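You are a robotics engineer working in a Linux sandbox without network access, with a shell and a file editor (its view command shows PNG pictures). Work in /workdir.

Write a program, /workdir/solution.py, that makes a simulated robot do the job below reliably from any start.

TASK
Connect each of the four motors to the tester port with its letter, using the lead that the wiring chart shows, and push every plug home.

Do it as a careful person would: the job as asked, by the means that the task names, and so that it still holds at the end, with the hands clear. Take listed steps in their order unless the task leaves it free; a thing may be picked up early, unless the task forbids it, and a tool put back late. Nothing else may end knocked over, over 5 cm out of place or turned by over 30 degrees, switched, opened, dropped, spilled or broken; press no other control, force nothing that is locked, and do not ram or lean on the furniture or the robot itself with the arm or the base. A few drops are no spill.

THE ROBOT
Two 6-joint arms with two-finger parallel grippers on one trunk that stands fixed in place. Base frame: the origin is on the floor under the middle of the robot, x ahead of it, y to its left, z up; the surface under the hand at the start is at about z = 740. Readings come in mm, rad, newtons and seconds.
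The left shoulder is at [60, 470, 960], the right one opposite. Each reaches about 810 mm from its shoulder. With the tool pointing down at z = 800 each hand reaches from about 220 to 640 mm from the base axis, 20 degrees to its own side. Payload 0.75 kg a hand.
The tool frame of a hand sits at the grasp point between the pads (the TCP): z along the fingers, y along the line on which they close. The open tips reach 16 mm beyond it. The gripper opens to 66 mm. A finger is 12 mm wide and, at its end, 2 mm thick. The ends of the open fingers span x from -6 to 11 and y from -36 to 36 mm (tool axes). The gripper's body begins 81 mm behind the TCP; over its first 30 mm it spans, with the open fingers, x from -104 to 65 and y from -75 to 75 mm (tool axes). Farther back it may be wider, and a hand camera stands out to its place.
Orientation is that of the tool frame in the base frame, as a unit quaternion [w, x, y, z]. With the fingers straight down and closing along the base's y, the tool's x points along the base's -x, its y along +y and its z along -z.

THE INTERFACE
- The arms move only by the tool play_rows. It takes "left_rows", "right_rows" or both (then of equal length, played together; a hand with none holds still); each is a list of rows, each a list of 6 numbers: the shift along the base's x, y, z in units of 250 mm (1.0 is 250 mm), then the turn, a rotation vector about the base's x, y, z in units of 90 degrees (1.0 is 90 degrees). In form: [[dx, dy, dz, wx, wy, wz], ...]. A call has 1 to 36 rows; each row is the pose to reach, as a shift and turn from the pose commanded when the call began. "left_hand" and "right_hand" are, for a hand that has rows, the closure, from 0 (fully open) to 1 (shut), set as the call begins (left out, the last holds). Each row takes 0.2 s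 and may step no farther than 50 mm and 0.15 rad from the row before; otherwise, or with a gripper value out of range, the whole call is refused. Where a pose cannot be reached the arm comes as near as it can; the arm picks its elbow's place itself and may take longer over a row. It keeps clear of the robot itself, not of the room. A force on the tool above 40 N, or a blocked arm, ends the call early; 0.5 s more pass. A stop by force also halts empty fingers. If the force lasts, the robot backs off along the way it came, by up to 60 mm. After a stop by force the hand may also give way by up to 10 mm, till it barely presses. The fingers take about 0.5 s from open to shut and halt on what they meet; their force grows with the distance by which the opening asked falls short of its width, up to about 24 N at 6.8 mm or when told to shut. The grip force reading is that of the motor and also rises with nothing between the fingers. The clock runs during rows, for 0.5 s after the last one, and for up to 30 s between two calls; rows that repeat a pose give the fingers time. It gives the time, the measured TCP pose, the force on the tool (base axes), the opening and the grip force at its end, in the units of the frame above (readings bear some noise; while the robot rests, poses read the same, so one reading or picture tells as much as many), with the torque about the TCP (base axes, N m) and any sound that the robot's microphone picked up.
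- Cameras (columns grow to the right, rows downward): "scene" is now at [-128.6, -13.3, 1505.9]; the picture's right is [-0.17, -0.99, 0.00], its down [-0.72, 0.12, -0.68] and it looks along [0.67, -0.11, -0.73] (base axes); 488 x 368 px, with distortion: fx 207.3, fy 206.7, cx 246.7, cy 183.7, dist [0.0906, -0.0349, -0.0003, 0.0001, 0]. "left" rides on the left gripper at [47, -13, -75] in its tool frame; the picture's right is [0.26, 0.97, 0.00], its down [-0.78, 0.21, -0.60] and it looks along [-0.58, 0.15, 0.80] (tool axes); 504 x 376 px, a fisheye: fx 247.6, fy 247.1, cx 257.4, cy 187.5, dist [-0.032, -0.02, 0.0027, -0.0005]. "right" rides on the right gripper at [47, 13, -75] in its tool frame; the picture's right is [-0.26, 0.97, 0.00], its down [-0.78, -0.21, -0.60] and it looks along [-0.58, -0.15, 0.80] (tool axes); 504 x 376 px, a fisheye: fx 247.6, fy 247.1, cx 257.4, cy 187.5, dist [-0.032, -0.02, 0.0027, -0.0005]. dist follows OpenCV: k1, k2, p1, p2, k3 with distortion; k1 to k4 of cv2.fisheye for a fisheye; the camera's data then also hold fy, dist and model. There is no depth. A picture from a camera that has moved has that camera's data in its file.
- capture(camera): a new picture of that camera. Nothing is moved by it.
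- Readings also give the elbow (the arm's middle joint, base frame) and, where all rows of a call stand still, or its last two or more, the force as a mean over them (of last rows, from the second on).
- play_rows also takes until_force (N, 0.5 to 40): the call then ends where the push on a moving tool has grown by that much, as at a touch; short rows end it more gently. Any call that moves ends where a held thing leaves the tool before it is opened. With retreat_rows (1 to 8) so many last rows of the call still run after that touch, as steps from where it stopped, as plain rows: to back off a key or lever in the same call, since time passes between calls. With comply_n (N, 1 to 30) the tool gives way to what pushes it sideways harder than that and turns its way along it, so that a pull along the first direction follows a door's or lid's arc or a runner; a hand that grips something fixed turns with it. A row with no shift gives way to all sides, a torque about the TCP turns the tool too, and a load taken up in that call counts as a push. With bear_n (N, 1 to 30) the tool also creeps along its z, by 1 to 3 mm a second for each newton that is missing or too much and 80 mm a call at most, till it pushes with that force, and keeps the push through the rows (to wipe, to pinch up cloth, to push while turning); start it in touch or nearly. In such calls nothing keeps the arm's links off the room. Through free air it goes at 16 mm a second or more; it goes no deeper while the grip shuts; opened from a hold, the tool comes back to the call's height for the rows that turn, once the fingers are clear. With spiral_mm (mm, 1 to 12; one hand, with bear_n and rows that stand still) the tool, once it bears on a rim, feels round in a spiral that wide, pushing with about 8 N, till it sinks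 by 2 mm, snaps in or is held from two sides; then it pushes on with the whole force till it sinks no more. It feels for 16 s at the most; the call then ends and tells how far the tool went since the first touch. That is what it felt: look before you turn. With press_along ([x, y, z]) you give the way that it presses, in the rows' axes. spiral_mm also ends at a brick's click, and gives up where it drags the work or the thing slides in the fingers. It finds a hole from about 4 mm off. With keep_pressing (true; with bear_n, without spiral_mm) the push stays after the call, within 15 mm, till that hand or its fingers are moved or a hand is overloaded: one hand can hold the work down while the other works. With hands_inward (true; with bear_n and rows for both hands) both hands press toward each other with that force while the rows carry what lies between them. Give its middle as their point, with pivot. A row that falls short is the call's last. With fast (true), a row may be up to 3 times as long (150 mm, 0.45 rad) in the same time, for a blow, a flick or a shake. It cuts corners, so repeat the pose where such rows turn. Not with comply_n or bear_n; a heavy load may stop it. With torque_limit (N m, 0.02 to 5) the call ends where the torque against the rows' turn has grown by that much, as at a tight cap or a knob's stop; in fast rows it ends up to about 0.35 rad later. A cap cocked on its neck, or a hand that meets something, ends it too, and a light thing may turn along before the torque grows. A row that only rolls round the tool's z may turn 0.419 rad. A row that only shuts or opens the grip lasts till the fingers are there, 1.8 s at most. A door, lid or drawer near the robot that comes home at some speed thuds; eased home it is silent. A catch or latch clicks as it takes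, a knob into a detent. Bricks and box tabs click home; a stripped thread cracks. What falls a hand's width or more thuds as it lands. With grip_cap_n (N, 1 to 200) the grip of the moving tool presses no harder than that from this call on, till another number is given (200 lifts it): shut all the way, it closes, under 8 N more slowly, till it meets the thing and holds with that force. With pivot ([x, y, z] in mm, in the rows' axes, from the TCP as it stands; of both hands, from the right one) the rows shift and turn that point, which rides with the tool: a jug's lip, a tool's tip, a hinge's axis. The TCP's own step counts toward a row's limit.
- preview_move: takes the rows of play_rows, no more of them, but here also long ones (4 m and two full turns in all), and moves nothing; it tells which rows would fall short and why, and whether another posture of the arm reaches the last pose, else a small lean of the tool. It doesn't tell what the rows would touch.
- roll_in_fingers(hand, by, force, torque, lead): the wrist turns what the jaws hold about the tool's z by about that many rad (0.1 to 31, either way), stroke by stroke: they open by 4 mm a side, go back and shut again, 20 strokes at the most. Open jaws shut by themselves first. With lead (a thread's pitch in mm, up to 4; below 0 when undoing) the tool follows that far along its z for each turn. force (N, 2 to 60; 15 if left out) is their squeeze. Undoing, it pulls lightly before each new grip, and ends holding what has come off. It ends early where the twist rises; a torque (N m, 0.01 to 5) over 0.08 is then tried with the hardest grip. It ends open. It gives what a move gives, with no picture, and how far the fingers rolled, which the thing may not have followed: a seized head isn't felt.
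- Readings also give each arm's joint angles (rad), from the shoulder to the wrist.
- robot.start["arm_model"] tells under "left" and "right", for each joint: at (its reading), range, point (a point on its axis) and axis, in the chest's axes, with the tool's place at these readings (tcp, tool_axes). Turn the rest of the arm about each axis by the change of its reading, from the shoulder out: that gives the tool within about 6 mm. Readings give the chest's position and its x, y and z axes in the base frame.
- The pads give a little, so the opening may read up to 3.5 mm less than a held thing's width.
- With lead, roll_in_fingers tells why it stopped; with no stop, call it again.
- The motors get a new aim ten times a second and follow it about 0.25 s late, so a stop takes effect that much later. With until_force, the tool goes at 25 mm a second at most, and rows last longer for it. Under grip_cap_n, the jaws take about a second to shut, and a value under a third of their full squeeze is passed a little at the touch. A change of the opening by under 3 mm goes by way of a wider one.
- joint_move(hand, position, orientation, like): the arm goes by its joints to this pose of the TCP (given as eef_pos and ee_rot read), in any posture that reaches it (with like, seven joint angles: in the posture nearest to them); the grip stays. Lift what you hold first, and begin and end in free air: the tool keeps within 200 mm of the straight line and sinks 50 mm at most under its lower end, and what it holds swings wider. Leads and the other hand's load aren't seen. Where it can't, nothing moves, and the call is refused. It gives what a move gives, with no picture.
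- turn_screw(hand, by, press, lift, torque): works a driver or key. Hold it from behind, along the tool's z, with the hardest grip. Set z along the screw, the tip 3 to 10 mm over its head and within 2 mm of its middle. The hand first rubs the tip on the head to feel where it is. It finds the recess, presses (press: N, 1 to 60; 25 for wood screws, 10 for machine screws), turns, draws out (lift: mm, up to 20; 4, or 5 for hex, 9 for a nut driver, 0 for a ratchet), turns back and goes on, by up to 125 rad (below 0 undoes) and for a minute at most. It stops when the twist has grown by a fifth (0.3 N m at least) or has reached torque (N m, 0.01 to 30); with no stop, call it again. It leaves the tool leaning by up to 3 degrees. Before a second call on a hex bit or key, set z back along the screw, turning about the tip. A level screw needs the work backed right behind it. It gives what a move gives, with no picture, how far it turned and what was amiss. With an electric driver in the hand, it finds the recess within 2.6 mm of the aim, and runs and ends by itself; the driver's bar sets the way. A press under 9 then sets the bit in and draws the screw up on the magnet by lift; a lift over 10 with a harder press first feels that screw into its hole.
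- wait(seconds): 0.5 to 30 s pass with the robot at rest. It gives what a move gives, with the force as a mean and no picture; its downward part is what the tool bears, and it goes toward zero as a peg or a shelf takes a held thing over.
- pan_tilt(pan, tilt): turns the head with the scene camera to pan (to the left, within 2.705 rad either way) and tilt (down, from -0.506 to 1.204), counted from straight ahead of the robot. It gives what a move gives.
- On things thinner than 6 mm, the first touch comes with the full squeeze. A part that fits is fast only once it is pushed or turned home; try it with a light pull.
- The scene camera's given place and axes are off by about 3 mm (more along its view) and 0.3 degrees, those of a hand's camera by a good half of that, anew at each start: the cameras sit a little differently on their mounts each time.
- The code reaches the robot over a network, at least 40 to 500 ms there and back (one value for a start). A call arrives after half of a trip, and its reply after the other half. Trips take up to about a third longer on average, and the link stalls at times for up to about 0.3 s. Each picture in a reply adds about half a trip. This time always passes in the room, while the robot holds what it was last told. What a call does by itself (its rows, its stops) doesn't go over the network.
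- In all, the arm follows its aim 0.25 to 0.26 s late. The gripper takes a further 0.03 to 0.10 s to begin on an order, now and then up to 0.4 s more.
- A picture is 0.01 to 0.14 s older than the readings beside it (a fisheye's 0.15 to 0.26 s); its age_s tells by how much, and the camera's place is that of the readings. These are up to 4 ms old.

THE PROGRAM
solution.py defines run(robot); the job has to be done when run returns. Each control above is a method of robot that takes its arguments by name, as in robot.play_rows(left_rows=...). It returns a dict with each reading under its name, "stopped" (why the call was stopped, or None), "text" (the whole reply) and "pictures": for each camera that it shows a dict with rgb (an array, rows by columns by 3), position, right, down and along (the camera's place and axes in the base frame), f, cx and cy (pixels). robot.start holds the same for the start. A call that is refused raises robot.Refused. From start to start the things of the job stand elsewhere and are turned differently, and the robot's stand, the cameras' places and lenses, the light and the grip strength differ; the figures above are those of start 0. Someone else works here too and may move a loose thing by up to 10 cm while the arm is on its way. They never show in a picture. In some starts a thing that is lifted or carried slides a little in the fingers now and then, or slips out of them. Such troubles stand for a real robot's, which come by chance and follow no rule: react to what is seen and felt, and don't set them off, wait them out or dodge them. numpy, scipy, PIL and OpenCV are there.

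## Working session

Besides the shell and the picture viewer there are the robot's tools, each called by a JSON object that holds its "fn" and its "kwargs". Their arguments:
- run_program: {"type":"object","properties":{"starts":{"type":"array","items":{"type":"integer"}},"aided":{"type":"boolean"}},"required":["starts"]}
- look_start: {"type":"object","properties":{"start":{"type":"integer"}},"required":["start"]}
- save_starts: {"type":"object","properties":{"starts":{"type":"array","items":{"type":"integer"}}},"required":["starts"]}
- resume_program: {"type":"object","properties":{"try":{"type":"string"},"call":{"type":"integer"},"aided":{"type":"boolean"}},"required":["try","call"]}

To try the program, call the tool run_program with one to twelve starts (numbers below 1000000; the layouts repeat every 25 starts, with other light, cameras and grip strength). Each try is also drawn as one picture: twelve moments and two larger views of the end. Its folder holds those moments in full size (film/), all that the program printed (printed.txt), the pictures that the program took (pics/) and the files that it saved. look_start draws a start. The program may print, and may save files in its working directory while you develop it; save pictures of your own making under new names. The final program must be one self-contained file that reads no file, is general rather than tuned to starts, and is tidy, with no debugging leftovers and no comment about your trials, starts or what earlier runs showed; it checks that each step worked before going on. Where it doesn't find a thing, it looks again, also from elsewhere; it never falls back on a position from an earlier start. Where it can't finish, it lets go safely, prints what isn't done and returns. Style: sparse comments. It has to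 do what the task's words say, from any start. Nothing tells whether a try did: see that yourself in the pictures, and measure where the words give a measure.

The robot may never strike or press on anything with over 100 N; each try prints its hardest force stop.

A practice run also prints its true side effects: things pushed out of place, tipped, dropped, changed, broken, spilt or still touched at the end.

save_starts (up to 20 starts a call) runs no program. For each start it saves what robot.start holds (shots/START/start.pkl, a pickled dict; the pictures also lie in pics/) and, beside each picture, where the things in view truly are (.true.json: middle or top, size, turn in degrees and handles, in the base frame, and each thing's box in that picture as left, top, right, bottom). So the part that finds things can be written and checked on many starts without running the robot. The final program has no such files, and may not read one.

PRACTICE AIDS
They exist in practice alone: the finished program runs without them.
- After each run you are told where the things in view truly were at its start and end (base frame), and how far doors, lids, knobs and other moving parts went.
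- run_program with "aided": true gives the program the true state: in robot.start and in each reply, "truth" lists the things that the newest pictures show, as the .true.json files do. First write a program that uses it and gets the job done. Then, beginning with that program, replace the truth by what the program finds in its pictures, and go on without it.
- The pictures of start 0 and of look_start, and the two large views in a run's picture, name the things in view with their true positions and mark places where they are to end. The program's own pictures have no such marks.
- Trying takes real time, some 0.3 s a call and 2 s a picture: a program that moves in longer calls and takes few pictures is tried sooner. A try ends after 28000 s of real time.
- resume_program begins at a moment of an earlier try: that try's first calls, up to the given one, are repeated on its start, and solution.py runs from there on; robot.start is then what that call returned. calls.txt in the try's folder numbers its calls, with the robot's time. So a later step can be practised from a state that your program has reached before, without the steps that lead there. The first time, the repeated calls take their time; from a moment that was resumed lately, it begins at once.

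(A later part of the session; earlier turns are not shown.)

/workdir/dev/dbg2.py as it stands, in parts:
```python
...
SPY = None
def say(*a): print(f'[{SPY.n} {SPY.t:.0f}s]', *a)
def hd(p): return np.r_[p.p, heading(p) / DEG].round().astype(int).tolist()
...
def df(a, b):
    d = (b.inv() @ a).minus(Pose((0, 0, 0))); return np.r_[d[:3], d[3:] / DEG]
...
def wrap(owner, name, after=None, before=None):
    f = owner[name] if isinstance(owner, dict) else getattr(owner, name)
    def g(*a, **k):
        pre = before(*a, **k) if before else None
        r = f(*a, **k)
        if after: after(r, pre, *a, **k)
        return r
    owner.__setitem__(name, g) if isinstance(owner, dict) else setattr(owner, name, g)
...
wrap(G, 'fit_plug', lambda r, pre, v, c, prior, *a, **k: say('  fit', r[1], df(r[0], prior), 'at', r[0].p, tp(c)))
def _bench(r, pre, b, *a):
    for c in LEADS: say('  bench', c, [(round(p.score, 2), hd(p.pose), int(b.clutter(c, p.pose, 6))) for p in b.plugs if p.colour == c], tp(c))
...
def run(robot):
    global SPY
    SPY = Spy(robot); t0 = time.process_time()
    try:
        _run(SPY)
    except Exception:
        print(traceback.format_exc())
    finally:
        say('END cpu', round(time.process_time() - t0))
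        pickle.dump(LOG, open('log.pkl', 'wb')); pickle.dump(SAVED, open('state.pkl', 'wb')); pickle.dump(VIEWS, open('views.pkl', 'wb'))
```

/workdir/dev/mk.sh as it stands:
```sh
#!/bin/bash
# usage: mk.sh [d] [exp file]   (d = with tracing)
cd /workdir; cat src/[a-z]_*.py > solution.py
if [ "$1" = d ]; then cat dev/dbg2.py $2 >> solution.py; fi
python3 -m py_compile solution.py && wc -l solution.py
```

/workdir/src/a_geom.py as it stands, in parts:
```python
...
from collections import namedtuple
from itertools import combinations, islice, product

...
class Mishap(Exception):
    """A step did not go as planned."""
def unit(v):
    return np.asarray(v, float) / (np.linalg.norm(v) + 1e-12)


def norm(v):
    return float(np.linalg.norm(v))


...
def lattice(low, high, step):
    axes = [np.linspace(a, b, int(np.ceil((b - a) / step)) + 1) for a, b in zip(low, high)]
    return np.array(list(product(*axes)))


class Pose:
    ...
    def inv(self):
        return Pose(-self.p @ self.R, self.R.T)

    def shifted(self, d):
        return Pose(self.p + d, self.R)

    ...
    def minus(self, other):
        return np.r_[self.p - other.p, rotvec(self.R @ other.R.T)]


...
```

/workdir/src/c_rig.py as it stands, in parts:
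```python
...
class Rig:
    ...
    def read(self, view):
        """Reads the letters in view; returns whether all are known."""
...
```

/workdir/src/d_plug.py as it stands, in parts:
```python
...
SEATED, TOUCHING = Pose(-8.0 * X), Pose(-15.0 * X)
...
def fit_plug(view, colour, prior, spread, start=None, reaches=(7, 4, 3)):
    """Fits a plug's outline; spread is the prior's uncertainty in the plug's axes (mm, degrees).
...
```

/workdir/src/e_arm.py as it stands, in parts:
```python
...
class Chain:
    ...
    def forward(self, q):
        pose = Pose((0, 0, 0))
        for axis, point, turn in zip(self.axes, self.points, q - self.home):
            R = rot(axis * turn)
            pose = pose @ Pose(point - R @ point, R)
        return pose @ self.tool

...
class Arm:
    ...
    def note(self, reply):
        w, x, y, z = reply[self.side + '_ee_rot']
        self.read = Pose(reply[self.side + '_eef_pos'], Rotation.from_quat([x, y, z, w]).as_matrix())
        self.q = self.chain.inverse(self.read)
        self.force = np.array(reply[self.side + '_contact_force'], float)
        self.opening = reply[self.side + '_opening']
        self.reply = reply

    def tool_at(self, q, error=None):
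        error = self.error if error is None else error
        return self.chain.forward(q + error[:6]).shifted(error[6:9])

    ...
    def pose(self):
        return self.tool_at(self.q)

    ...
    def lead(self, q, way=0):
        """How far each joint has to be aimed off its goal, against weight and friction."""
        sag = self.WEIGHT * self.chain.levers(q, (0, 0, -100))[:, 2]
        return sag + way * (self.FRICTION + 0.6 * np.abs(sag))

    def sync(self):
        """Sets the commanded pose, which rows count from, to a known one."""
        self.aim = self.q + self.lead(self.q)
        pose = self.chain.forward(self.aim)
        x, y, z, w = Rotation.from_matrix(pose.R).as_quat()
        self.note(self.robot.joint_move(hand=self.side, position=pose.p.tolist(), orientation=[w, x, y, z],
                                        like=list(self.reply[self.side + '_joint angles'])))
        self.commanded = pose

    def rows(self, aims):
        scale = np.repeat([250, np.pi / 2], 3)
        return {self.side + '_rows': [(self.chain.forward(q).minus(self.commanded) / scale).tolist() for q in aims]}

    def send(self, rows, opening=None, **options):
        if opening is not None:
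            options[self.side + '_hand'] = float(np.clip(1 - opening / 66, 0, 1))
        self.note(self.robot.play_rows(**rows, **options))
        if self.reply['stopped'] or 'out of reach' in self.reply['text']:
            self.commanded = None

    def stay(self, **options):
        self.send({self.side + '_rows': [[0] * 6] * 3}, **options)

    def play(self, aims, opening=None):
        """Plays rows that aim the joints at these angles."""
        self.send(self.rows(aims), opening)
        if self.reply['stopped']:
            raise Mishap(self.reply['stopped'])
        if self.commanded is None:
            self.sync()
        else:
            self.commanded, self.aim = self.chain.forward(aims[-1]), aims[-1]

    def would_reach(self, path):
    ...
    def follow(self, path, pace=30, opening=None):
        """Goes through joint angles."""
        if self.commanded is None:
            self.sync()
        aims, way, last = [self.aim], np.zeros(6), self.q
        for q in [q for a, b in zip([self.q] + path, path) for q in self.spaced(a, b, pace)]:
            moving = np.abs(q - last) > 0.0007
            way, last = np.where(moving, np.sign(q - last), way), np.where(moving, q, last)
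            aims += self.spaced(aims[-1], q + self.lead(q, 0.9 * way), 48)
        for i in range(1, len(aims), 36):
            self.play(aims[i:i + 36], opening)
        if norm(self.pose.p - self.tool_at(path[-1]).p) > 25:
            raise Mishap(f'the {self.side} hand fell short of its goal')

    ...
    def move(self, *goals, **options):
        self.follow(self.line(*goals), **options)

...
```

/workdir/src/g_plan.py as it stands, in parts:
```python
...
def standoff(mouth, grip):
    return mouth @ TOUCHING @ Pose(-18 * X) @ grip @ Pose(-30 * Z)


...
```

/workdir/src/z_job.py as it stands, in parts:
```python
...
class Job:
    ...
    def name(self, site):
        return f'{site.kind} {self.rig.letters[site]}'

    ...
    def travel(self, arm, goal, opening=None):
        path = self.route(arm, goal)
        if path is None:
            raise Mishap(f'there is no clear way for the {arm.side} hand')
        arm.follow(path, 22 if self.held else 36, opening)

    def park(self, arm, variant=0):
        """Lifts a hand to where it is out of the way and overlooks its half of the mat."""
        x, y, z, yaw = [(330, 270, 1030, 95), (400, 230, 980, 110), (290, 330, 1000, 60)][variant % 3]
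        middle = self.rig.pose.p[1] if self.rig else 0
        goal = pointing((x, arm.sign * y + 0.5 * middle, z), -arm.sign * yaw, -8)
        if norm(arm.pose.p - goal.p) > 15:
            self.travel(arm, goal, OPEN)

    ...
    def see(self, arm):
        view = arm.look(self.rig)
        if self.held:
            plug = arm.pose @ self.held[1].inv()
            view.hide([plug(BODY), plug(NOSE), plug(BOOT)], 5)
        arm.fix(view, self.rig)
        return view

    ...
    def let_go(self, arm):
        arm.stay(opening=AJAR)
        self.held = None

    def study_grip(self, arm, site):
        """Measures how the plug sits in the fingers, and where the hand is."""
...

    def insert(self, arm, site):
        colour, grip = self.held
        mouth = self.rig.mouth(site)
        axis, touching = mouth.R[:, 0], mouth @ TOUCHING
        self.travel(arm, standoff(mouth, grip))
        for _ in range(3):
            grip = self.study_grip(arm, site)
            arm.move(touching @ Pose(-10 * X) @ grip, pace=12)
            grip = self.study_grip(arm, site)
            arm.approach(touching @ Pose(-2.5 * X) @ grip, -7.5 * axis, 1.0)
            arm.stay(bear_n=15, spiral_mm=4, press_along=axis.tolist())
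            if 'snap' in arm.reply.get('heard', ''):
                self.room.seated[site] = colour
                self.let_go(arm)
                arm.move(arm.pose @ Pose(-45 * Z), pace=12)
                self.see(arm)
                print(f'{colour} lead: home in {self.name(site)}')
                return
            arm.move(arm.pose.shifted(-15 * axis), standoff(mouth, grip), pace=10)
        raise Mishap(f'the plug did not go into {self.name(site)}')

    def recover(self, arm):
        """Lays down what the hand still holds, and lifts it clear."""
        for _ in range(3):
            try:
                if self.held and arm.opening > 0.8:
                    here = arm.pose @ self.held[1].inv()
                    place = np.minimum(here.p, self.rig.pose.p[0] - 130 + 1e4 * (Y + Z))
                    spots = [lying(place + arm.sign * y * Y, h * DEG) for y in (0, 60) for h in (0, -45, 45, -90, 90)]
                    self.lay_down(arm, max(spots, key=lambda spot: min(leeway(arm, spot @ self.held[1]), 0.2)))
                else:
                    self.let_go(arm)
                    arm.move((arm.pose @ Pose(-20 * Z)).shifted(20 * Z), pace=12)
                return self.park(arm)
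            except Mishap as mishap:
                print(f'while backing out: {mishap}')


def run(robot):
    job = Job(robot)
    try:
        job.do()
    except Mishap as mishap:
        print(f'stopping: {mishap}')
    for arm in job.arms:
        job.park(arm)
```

```bash
cd /workdir; cat runs/015_start12/printed.txt | cut -c1-220 | head -150
```

```text
[6 12s] rig [538, -56, 740, 0]
[8 17s]   fix left 0 [0. 0. 0. 0. 0. 0.]
[10 19s]   fix left 0 [0. 0. 0. 0. 0. 0.]
[12 22s]   fix left 5 [ 3.3 16.5 -5.1 -0.4  2.1  5.2]
[14 24s]   fix left 7 [ 0.8 -2.5  1.5 -0.4 -0.   0.2]
[16 26s]   fix left 6 [-1.2  1.2  1.7 -0.2  0.1  0.1]
[19 35s]   fix right 10 [-9.3 18.   6.1  1.  -2.   2.9]
[19 35s]   fix right 14 [-0.1 -0.1 -0.2  0.  -0.1  0. ]
[21 37s]   fix right 8 [-3.7  2.9  0.5  0.6  0.4 -0.3]
[21 37s]   fix right 8 [-0.2  0.3  0.1 -0.   0.  -0.1]
[23 40s]   fix right 11 [ 1.9 -3.6 -2.4 -0.6 -0.2  0.1]
[23 40s]   fix right 11 [-0.1 -0.  -0.1  0.  -0.   0. ]
chart: red lead for X, yellow lead for E, green lead for Y, blue lead for Z
[28 53s]   fix left 7 [ 1.8  0.6  0.1  0.1 -0.4  0.2]
[29 53s]   fix right 7 [ 0.7 -0.5 -0.  -0.1 -0.1 -0.1]
[29 53s]   bench red [(0.96, [304, -282, 746, -90], 0), (0.94, [314, 106, 746, 90], 0)] [(316, 98, 746, 89, 90), (308, -285, 746, -91, 90)]
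[29 53s]   bench yellow [(0.94, [413, -286, 746, -90], 0), (0.93, [375, 96, 746, 90], 0)] [(377, 89, 746, 89, 90), (417, -289, 746, -91, 90)]
[29 53s]   bench green [(0.93, [332, -215, 746, -120], 0), (0.9, [424, 144, 746, 105], 0)] [(425, 139, 746, 105, 90), (337, -220, 746, -118, 90)]
[29 53s]   bench blue [(0.95, [267, 191, 746, 98], 0), (0.91, [257, -192, 746, -101], 0)] [(270, 184, 746, 95, 90), (261, -196, 746, -104, 90)]
[29 53s]   ! preview_move ['left hand would fall short: row 15, 16, 17 (row 15: joint 6 at its end (1 is at the shoulder); short by 4.0 mm and 0.873 rad; another posture of the arm reaches the last pose)']
[29 53s]   ! preview_move ['left hand would fall short: row 15, 16, 17 (row 15: joint 6 at its end (1 is at the shoulder); short by 4.0 mm and 0.873 rad; another posture of the arm reaches the last pose)']
[29 53s]   ! preview_move ['left hand would fall short: row 15, 16 (row 15: joint 6 at its end (1 is at the shoulder); short by 4.0 mm and 0.768 rad; another posture of the arm reaches the last pose)']
[29 53s]   ! preview_move ['left hand would fall short: row 15, 16 (row 15: joint 6 at its end (1 is at the shoulder); short by 4.0 mm and 0.768 rad; another posture of the arm reaches the last pose)']
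[29 53s]   ! preview_move ['left hand would fall short: row 15, 16, 17 (row 15: joint 6 at its end (1 is at the shoulder); short by 4.0 mm and 0.873 rad; another posture of the arm reaches the last pose)']
[29 53s]   ! preview_move ['left hand would fall short: row 15, 16, 17 (row 15: joint 6 at its end (1 is at the shoulder); short by 4.0 mm and 0.873 rad; another posture of the arm reaches the last pose)']
[29 53s]   ! preview_move ['right hand would fall short: row 16, 17 (row 16: joint 6 at its end (1 is at the shoulder); short by 3.0 mm and 0.855 rad; another posture of the arm reaches the last pose)']
[29 53s]   ! preview_move ['right hand would fall short: row 15, 16 (row 15: joint 6 at its end (1 is at the shoulder); short by 4.0 mm and 0.89 rad; another posture of the arm reaches the last pose)']
[29 53s]   ! preview_move ['right hand would fall short: row 16, 17 (row 16: joint 6 at its end (1 is at the shoulder); short by 3.0 mm and 0.838 rad; another posture of the arm reaches the last pose)']
[29 53s]   ! preview_move ['right hand would fall short: row 15, 16 (row 15: joint 6 at its end (1 is at the shoulder); short by 3.0 mm and 0.942 rad; another posture of the arm reaches the last pose)']
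[29 53s]   ! preview_move ['right hand would fall short: row 15, 16 (row 15: joint 6 at its end (1 is at the shoulder); short by 4.0 mm and 0.995 rad; another posture of the arm reaches the last pose)']
[29 53s] STEP yellow  [413, -286, 746, -90] right (35, 8, 0) motor E None
[31 77s]   fix right 3 [-0.3 -0.8 -0.8 -0.   0.  -0.2]
[31 77s]   tips True [-1.7  0.7 -1. ]
[31 77s]   fit 78 [-1.8 -0.4  1.1 -0.2  1.3 -1.3] at [ 412.7 -283.   747.1] [(377, 89, 746, 89, 90), (417, -289, 746, -91, 90)]
[33 80s]   approach 1 [-0.4  0.2 -0.1] F [-3.  -2.4  2.6]
[34 81s]   stay {'opening': 0} opening 16.3 moved [ 0.4  0.8 -0.8]
[37 86s]   fix right 5 [-1.2 -0.7 -0.   0.2  0.2 -0.3]
[37 86s]   fit 58 [ 3.  -0.2  0.8 -0.3 -1.2 -1.5] at [ 459.8 -184.8  802.9] [(377, 102, 746, 101, 90), (464, -188, 803, -1, 92)]
[39 88s]   fix right 5 [-0.4  0.  -0.  -0.1 -0.   0.2]
[39 88s]   fit 61 [ 0.6 -0.2 -0.3  0.5 -0.4 -0.1] at [ 484.  -183.9  777.6] [(379, 106, 746, 91, 90), (488, -187, 778, 0, 91)]
[41 90s]   approach 1 [-0.4 -0.  -0. ] F [-3.5 -4.3  1.8]
[42 96s]   ! play_rows ['the right tool went since the first touch: [7.6, -1.1, 0.6]', 'heard: snap', 'stopped in row 3 (right hand): it sank and bears again, or is held from two sides; the commanded pose is now the meas
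[42 96s]   stay {'bear_n': 15, 'spiral_mm': 4} opening 15.9 moved [10.5 -0.   0.2]
[43 97s]   stay {'opening': 26} opening 25.9 moved [-0.1  0.4  0. ]
[46 99s]   fix right 8 [ 1.   0.5 -0.3  0.1 -0.1  0. ]
yellow lead: home in motor E
[48 104s]   fix left 7 [-0.8 -0.1 -1.1  0.2  0.2 -0.2]
[49 104s]   fix right 7 [-0.5 -1.   0.4 -0.2  0.1 -0. ]
[49 104s]   bench red [(0.97, [304, -280, 746, -90], 0), (0.94, [314, 104, 746, 90], 0)] [(316, 98, 746, 89, 90), (308, -285, 746, -91, 90)]
[49 104s]   bench yellow [(0.94, [378, 112, 746, 82], 0)] [(379, 106, 746, 85, 90), (505, -188, 779, 0, 92)]
[49 104s]   bench green [(0.93, [329, -216, 746, -105], 0), (0.89, [432, 154, 746, 82], 0)] [(432, 149, 746, 83, 90), (334, -221, 746, -103, 90)]
[49 104s]   bench blue [(0.96, [270, 190, 746, 94], 0), (0.92, [257, -190, 746, -105], 0)] [(270, 184, 746, 95, 90), (261, -196, 746, -104, 90)]
[49 104s] STEP green  [432, 154, 746, 82] left (28, 0, 0) motor Y None
[51 126s]   fix left 0 [0. 0. 0. 0. 0. 0.]
[51 126s]   tips True [-0.4 -1.2 -0. ]
[51 126s]   fit 78 [ 1.2  0.8 -1.3  0.3  0.4  1.8] at [429.8 158.2 744.7] [(432, 149, 746, 83, 90), (334, -221, 746, -103, 90)]
[53 130s]   approach 1 [ 0.  -0.5 -0.2] F [-6.   6.9  4.2]
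[54 131s]   stay {'opening': 0} opening 15.9 moved [ 0.5 -0.3 -0. ]
[57 137s]   fix left 4 [ 0.1  0.1 -1.9 -0.   0.2  0.5]
[57 137s]   fit 62 [-1.   0.6  0.8  1.7  0.4  2.5] at [464.7 154.9 800.7] [(465, 150, 801, 2, 91), (342, -158, 746, -90, 90)]
[59 138s]   fix left 3 [-0.5 -0.   0.   0.   0.  -0. ]
[59 138s]   fit 66 [ 0.5 -0.  -0.2 -0.3 -1.  -0.4] at [488.6 152.1 778.1] [(490, 148, 779, -1, 92), (341, -154, 746, -90, 90)]
[61 141s]   approach 1 [ 1.  -0.8 -0.4] F [-3.6  3.8  1.1]
[62 158s]   ! play_rows ['the left tool went since the first touch: [2.8, 0.4, 3.5]']
[62 158s]   stay {'bear_n': 15, 'spiral_mm': 4} opening 15.9 moved [3.8 0.3 1.5]
green lead: the left hand fell short of its goal
while backing out: the left hand fell short of its goal
while backing out: the left hand fell short of its goal
while backing out: the left hand fell short of its goal
stopping: the left hand fell short of its goal
Traceback (most recent call last):
  File "solution.py", line 1463, in run
    _run(SPY)
    ~~~~^^^^^
  File "solution.py", line 1397, in run
    job.park(arm)
    ~~~~~~~~^^^^^
  File "solution.py", line 1225, in park
    self.travel(arm, goal, OPEN)
    ~~~~~~~~~~~^^^^^^^^^^^^^^^^^
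  File "solution.py", line 1217, in travel
    arm.follow(path, 22 if self.held else 36, opening)
    ~~~~~~~~~~^^^^^^^^^^^^^^^^^^^^^^^^^^^^^^^^^^^^^^^^
  File "solution.py", line 836, in follow
    raise Mishap(f'the {self.side} hand fell short of its goal')
solmod.Mishap: the left hand fell short of its goal

[68 172s] END cpu 37
```

View /workdir/start0/pics/000_scene.png

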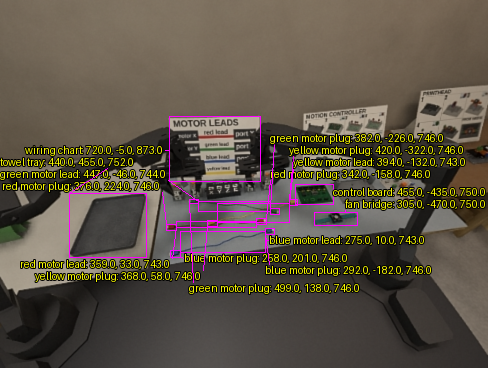

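```bash
cd /workdir; python3 - <<'E'
import re
p='src/e_arm.py'; s=open(p).read()
old=s[s.index("    def sync(self):"):s.index("    def play(self, aims")]
new='''    def sync(self):
        """Sets the commanded pose, which rows count from, to a known one."""
        self.aim = self.q + self.lead(self.q)
        self.commanded = self.chain.forward(self.aim)
        x, y, z, w = Rotation.from_matrix(self.commanded.R).as_quat()
        with suppress(self.robot.Refused):
            self.note(self.robot.joint_move(hand=self.side, position=self.commanded.p.tolist(),
                                            orientation=[w, x, y, z], like=list(self.reply[self.side + '_joint angles'])))

    def rows(self, aims):
        rows = [np.zeros(6)]
        for q in aims:
            row = self.chain.forward(q).minus(self.commanded)
            if norm(row[3:] - rows[-1][3:]) > np.pi:
                row[3:] -= 2 * np.pi * unit(row[3:])
            rows.append(row)
        return {self.side + '_rows': (np.array(rows[1:]) / np.repeat([250, np.pi / 2], 3)).tolist()}

    def send(self, rows, opening=None, **options):
        if opening is not None:
            options[self.side + '_hand'] = float(np.clip(1 - opening / 66, 0, 1))
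        try:
            self.note(self.robot.play_rows(**rows, **options))
        except self.robot.Refused as refusal:
            self.commanded = None
            raise Mishap(str(refusal)) from refusal
        if self.reply['stopped'] or 'out of reach' in self.reply['text'] or 'bear_n' in options:
            self.commanded = None

    def stay(self, **options):
        self.send({self.side + '_rows': [[0] * 6] * 3}, **options)

'''
s=s.replace(old,new)
s=s.replace('''        for i in range(1, len(aims), 36):
            self.play(aims[i:i + 36], opening)
        if norm(self.pose.p - self.tool_at(path[-1]).p) > 25:
''','''        for i in range(1, len(aims), 26):
            self.play(aims[i:i + 26], opening)
        if norm(self.pose.p - self.tool_at(path[-1]).p) > 25:
            self.commanded = None
''')
open(p,'w').write(s)
p='src/a_geom.py'; s=open(p).read()
s=s.replace("from itertools","from contextlib import suppress\nfrom itertools")
open(p,'w').write(s)

p='src/z_job.py'; s=open(p).read()
old=s[s.index("    def insert(self, arm, site):"):s.index("    def recover(self")]
new='''    def nose(self, arm, mouth):
        """Where the tip of the held plug is: its depth in the socket and its offset across it."""
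        return (mouth.inv() @ arm.pose @ self.held[1].inv() @ TOUCHING.inv()).p

    def feel_in(self, arm, mouth):
        """Tries the plug lightly at the likeliest places of the hole till it enters."""
        places = lattice((-3, -3), (3, 3), 0.2)
        fits = np.exp(-(((places[:, None] - places) / 0.6) ** 4).sum(2))
        odds, shift = np.exp(-0.5 * ((places / 0.9) ** 2).sum(1)), np.zeros(2)

        def go(depth, across, pace):
            arm.move(mouth @ TOUCHING @ Pose((depth, *across)) @ self.held[1], pace=pace)
            return self.nose(arm, mouth)
        for _ in range(14):
            chances = fits @ odds
            aim = places[chances.argmax()]
            go(-8, aim + shift, 10)
            reached = go(-1.5, aim + shift, 5)[1:]
            nearest = np.linalg.norm(places - reached, axis=1).argmin()
            if chances[nearest] > 0.6 * chances.max():
                if go(5, aim + shift, 3)[0] > 2.5:
                    return True
                odds *= 1 - 0.85 * fits[nearest]
            shift += 0.8 * (aim - reached)
        return False

    def insert(self, arm, site):
        colour, grip = self.held
        mouth = self.rig.mouth(site)
        axis = mouth.R[:, 0]
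        self.travel(arm, standoff(mouth, grip))
        for _ in range(3):
            grip = self.study_grip(arm, site)
            arm.move(mouth @ TOUCHING @ Pose(-8 * X) @ grip, pace=12)
            grip = self.study_grip(arm, site)
            self.feel_in(arm, mouth)
            arm.stay(bear_n=15, spiral_mm=4, press_along=axis.tolist())
            if 'snap' in arm.reply.get('heard', ''):
                self.room.seated[site] = colour
                self.let_go(arm)
                arm.move(arm.pose @ Pose(-45 * Z), pace=12)
                self.see(arm)
                print(f'{colour} lead: home in {self.name(site)}')
                return
            arm.move(arm.pose.shifted(-15 * axis), standoff(mouth, grip), pace=10)
        raise Mishap(f'the plug did not go into {self.name(site)}')

'''
s=s.replace(old,new)
s=s.replace('''    for arm in job.arms:
        job.park(arm)''','''    for arm in job.arms:
        with suppress(Mishap):
            job.park(arm)
''')
open(p,'w').write(s)

p='dev/dbg2.py'; s=open(p).read()
s=s.replace("def say(*a): print(f'[{SPY.n} {SPY.t:.0f}s]', *a)","""TRACE = open('trace.txt', 'w')
_print = print
def say(*a): _print(f'[{SPY.n} {SPY.t:.0f}s]', *a, file=TRACE, flush=True)
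def print(*a): say('>>', *a)""")
s=s.replace("        print(traceback.format_exc())","        say(traceback.format_exc()); _print('CRASH')")
s=s.replace("def _bench(","""wrap(Job, 'nose', lambda r, pre, job, arm, mouth: say('    nose', r.round(2).tolist(), 'F', arm.force @ mouth.R, arm.opening))
def _lg(job, arm):
    if job.held and 'snap' in arm.reply.get('heard', ''):
        site = list(job.room.seated)[-1]; mouth = job.rig.mouth(site); job.nose(arm, mouth)
        e = arm.error, arm.doubt, arm.fixed_at
        v = job.see(arm); pose, n = fit_plug(v, job.held[0], arm.pose @ job.held[1].inv(), (3, 2, 3, 2, 6, 3))
        say('  SEATED', site.kind, arm.side, df(pose, mouth @ SEATED), n)
        arm.error, arm.doubt, arm.fixed_at = e
wrap(Job, 'let_go', None, _lg)
def _bench(""")
open(p,'w').write(s)
E
dev/mk.sh d
```

```text
1519 solution.py
```

{"fn": "run_program", "kwargs": {"starts": [12,2], "aided": true}}

```text
start 12: the program ran to its end; ended at 805 s after 540 calls; force stops 0; side effects: none; picture: runs/023_start12/film.png
truly, at the start (base frame, mm): blue motor lead middle [279.0, -7.0, 743.0]; blue motor plug middle [270.0, 184.0, 746.0], turned 5.0 degrees; blue motor plug middle [261.0, -196.0, 746.0], turned 166.0 degrees; red motor lead middle [312.0, -94.0, 743.0]; red motor plug middle [316.0, 98.0, 746.0], turned -1.0 degrees; red motor plug middle [308.0, -285.0, 746.0], turned 179.0 degrees; yellow motor lead middle [398.0, -100.0, 743.0]; yellow motor plug middle [377.0, 89.0, 746.0], turned -1.0 degrees; yellow motor plug middle [417.0, -289.0, 746.0], turned 179.0 degrees; green motor lead middle [412.0, -45.0, 744.0]; green motor plug middle [425.0, 139.0, 746.0], turned 15.0 degrees; green motor plug middle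 [337.0, -220.0, 746.0], turned 152.0 degrees; towel tray middle [440.0, 405.0, 752.0], turned -90.0 degrees
truly, at the end (base frame, mm): blue motor lead middle [474.0, -172.0, 795.0]; blue motor plug middle [540.0, -79.0, 784.0], turned 89.0 degrees; blue motor plug middle [505.0, -270.0, 779.0], turned -90.0 degrees; red motor lead middle [484.0, -20.0, 775.0]; red motor plug middle [505.0, 67.0, 779.0], turned -87.0 degrees; red motor plug middle [540.0, -3.0, 784.0], turned 89.0 degrees; yellow motor lead middle [474.0, -124.0, 780.0]; yellow motor plug middle [540.0, -117.0, 785.0], turned 90.0 degrees; yellow motor plug middle [505.0, -188.0, 779.0], turned -91.0 degrees; green motor lead middle [478.0, -14.0, 776.0]; green motor plug middle [376.0, 92.0, 746.0], turned -146.0 degrees; green motor plug middle [540.0, -40.0, 785.0], turned -92.0 degrees; towel tray middle [440.0, 405.0, 752.0], turned -90.0 degrees; fan bridge middle [305.0, -520.0, 750.0], turned -87.0 degrees; control board middle [455.0, -485.0, 750.0], turned -93.0 degrees

start 2: the program ran to its end; ended at 982 s after 579 calls; force stops 0; side effects: none; picture: runs/023_start2/film.png
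truly, at the start (base frame, mm): blue motor lead middle [262.0, 82.0, 743.0]; blue motor plug middle [242.0, 273.0, 746.0], turned 6.0 degrees; blue motor plug middle [282.0, -109.0, 746.0], turned -174.0 degrees; red motor lead middle [319.0, 52.0, 743.0]; red motor plug middle [280.0, 240.0, 746.0], turned 12.0 degrees; red motor plug middle [358.0, -136.0, 746.0], turned -168.0 degrees; yellow motor lead middle [411.0, -79.0, 743.0]; yellow motor plug middle [383.0, 111.0, 746.0], turned 8.0 degrees; yellow motor plug middle [439.0, -269.0, 746.0], turned -172.0 degrees; green motor lead middle [450.0, -19.0, 743.0]; green motor plug middle [452.0, 172.0, 746.0], turned 0.0 degrees; green motor plug middle [449.0, -212.0, 746.0], turned 180.0 degrees
truly, at the end (base frame, mm): blue motor lead middle [472.0, -43.0, 782.0]; blue motor plug middle [540.0, 20.0, 785.0], turned 89.0 degrees; blue motor plug middle [504.0, -169.0, 779.0], turned -94.0 degrees; red motor lead middle [476.0, 94.0, 778.0]; red motor plug middle [505.0, 168.0, 779.0], turned -90.0 degrees; red motor plug middle [540.0, 97.0, 784.0], turned 91.0 degrees; yellow motor lead middle [481.0, -4.0, 778.0]; yellow motor plug middle [540.0, -17.0, 784.0], turned 89.0 degrees; yellow motor plug middle [504.0, -87.0, 778.0], turned -94.0 degrees; green motor lead middle [466.0, 154.0, 788.0]; green motor plug middle [505.0, 250.0, 779.0], turned -90.0 degrees; green motor plug middle [539.0, 59.0, 784.0], turned 89.0 degrees; fan bridge middle [305.0, -420.0, 750.0], turned -87.0 degrees; control board middle [455.0, -385.0, 750.0], turned -93.0 degrees; towel tray middle [440.0, 505.0, 752.0], turned -90.0 degrees
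```

```bash
cd /workdir; for s in 12 2; do echo == $s; grep -E "STEP|SEATED|>>|END|  ! " runs/023_start$s/trace.txt | cut -c1-170; done
```

```text
== 12
[22 45s] >> chart: red lead for X, yellow lead for E, green lead for Y, blue lead for Z
[26 49s] STEP green  [422, 142, 746, 105] left (20, 0, 0) motor Y None
[75 136s]   ! play_rows ['the left tool went since the first touch: [10.1, 3.9, 3.4]', 'heard: snap', 'stopped in row 3 (left hand): it sank and bears again, or is held f
[76 136s]   SEATED motor left [-1.3  0.7  2.3 -0.   4.2 -1.6] 32
[80 140s] >> green lead: home in motor Y
[84 144s] STEP yellow  [415, -288, 746, -90] right (35, 0, 0) motor E None
[126 211s]   ! play_rows ['the right tool went since the first touch: [6.0, -0.2, -0.1]', 'heard: snap', 'stopped in row 3 (right hand): it sank and bears again, or is he
[127 211s]   SEATED motor right [ 0.5  0.1  0.6 -1.1  1.1 -0.3] 64
[131 215s] >> yellow lead: home in motor E
[135 220s] STEP red  [314, 102, 746, 86] left (35, 0, 0) motor X None
[186 300s]   ! play_rows ['the left tool went since the first touch: [7.4, 0.5, -0.8]', 'heard: snap', 'stopped in row 3 (left hand): it sank and bears again, or is held 
[187 300s]   SEATED motor left [ 0.8 -0.3 -0.8  1.5 -3.5  0.9] 63
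[191 304s] >> red lead: home in motor X
[195 309s] STEP blue  [257, -194, 746, -105] right (20, 0, 0) motor Z None
[244 400s]   ! play_rows ['the right tool went since the first touch: [3.7, 0.2, 2.1]']
[285 445s]   ! play_rows ['the right tool went since the first touch: [7.1, -0.4, 0.1]', 'heard: snap', 'stopped in row 3 (right hand): it sank and bears again, or is hel
[286 445s]   SEATED motor right [ 0.3  0.7  0.3  0.5 -0.6  0.3] 78
[290 449s] >> blue lead: home in motor Z
[294 453s] STEP yellow  [377, 98, 746, 71] right (36, 0, 0) port E None
[301 486s]   ! play_rows ['heard: pop']
[343 528s]   ! play_rows ['the right tool went since the first touch: [-0.4, -0.2, -5.9]', 'heard: snap', 'stopped in row 3 (right hand): it sank and bears again, or is h
[344 528s]   SEATED port right [-1.6 -1.5 -0.2 -1.4 -2.5 -0. ] 49
[348 532s] >> yellow lead: home in port E
[352 536s] STEP blue  [285, -6, 746, 101] right (36, 0, 0) port Z None
[397 602s]   ! play_rows ['the right tool went since the first touch: [0.5, 0.6, -6.3]', 'heard: snap', 'stopped in row 3 (right hand): it sank and bears again, or is hel
[398 602s]   SEATED port right [-1.2 -1.5 -0.7 -0.5  1.  -0.6] 66
[402 606s] >> blue lead: home in port Z
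[406 611s] STEP red  [306, -194, 746, -154] right (36, -8, 0) port X None
[450 672s]   ! play_rows ['the right tool went since the first touch: [1.0, 0.1, -6.4]', 'heard: snap', 'stopped in row 3 (right hand): it sank and bears again, or is hel
[451 672s]   SEATED port right [-2.3 -1.4 -1.3 -0.9  0.6 -1.5] 66
[455 676s] >> red lead: home in port X
[459 681s] STEP green  [404, -8, 746, 157] left (-15, 0, 0) None [270, -30, 746, 160]
[469 702s]   ! play_rows ["left hand out of reach, approached as far as the arm can: row 4 (row 4: the arm would meet the robot's body; short by 6.0 mm and 0.0 rad)"]
[476 711s] STEP green  [294, -38, 746, -165] right (0, 0, 0) None [330, -90, 746, 160]
[490 736s] STEP green  [290, -113, 746, -169] right (36, 0, 0) port Y None
[534 796s]   ! play_rows ['the right tool went since the first touch: [-2.2, 2.0, -7.0]', 'heard: snap', 'stopped in row 3 (right hand): it sank and bears again, or is he
[535 796s]   SEATED port right [-1.3 -2.2 -1.5  0.5 -0.7  0.9] 58
[539 800s] >> green lead: home in port Y
[540 805s] END cpu 127
== 2
[22 47s] >> chart: red lead for X, yellow lead for E, green lead for Y, blue lead for Z
[26 51s] STEP green  [446, 174, 746, 90] left (35, 0, 0) motor Y None
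[60 114s]   ! play_rows ['the left tool went since the first touch: [4.4, 0.0, 0.3]', 'heard: snap', 'stopped in row 3 (left hand): it sank and bears again, or is held fr
[61 114s]   SEATED motor left [ 0.4 -0.3  0.5  0.2  1.3 -0.3] 69
[65 119s] >> green lead: home in motor Y
[69 125s] STEP green  [418, -65, 746, -75] left (30, 0, 0) None [330, 150, 746, -140]
[87 166s] STEP yellow  [436, -270, 746, -79] right (35, 0, 0) motor E None
[138 258s]   ! play_rows ['the right tool went since the first touch: [7.0, -2.9, 1.5]', 'heard: snap', 'stopped in row 3 (right hand): it sank and bears again, or is hel
[139 258s]   SEATED motor right [-0.6 -0.7 -0.6  0.3 -4.6  4.4] 56
[143 262s] >> yellow lead: home in motor E
[147 267s] STEP blue  [278, -110, 746, -82] right (35, 0, 0) motor Z None
[198 360s]   ! play_rows ['the right tool went since the first touch: [9.1, -3.3, 1.3]', 'heard: snap', 'stopped in row 3 (right hand): it sank and bears again, or is hel
[199 360s]   SEATED motor right [ 0.3 -1.6  0.8  0.1  3.4  1.8] 73
[203 364s] >> blue lead: home in motor Z
[207 368s] STEP red  [273, 240, 746, 105] left (28, 0, 0) motor X None
[252 444s]   ! play_rows ['the left tool went since the first touch: [7.5, 1.4, 1.1]', 'heard: snap', 'stopped in row 3 (left hand): it sank and bears again, or is held f
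[253 444s]   SEATED motor left [-0.1 -0.1  1.   2.1  0.4 -0.3] 64
[257 448s] >> red lead: home in motor X
[261 453s] STEP yellow  [382, 168, 746, 60] left (36, 0, 0) port E None
[307 533s]   ! play_rows ['the left tool went since the first touch: [-0.3, 0.2, -6.2]', 'heard: snap', 'stopped in row 3 (left hand): it sank and bears again, or is held
[308 533s]   SEATED port left [-0.3  0.5  0.4  0.9  0.9 -0.2] 62
[312 537s] >> yellow lead: home in port E
[316 543s] STEP blue  [269, 90, 746, 109] left (36, -8, 0) port Z None
[362 637s]   ! play_rows ['the left tool went since the first touch: [-1.1, 0.4, -0.6]']
[403 688s]   ! play_rows ['the left tool went since the first touch: [-0.7, -0.4, -5.7]', 'heard: snap', 'stopped in row 3 (left hand): it sank and bears again, or is hel
[404 688s]   SEATED port left [-0.8  1.6  1.5  0.9  5.3 -1.2] 69
[408 692s] >> blue lead: home in port Z
[412 698s] STEP red  [384, -130, 746, -112] right (0, 0, 0) None [360, -60, 746, -100]
[430 741s] STEP red  [346, -78, 746, -142] right (0, 0, 0) None [270, -30, 746, -140]
[449 780s] STEP red  [281, -26, 746, 180] left (0, 0, 0) None [270, 30, 746, -160]
[467 816s] STEP red  [278, 28, 746, 158] left (36, 8, 0) port X None
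[513 887s]   ! play_rows ['the left tool went since the first touch: [-1.9, 2.6, -7.6]', 'heard: snap', 'stopped in row 3 (left hand): it sank and bears again, or is held
[514 887s]   SEATED port left [ 0.9  0.   0.6 -0.7 -2.7  1.8] 73
[518 892s] >> red lead: home in port X
[522 897s] STEP green  [323, 130, 746, -75] left (41, 0, 0) port Y None
[573 972s]   ! play_rows ['the left tool went since the first touch: [-2.9, 3.2, -8.5]', 'heard: snap', 'stopped in row 3 (left hand): it sank and bears again, or is held
[574 972s]   SEATED port left [-1.1  0.   0.4  0.4  5.   1.3] 64
[578 977s] >> green lead: home in port Y
[579 982s] END cpu 153
```

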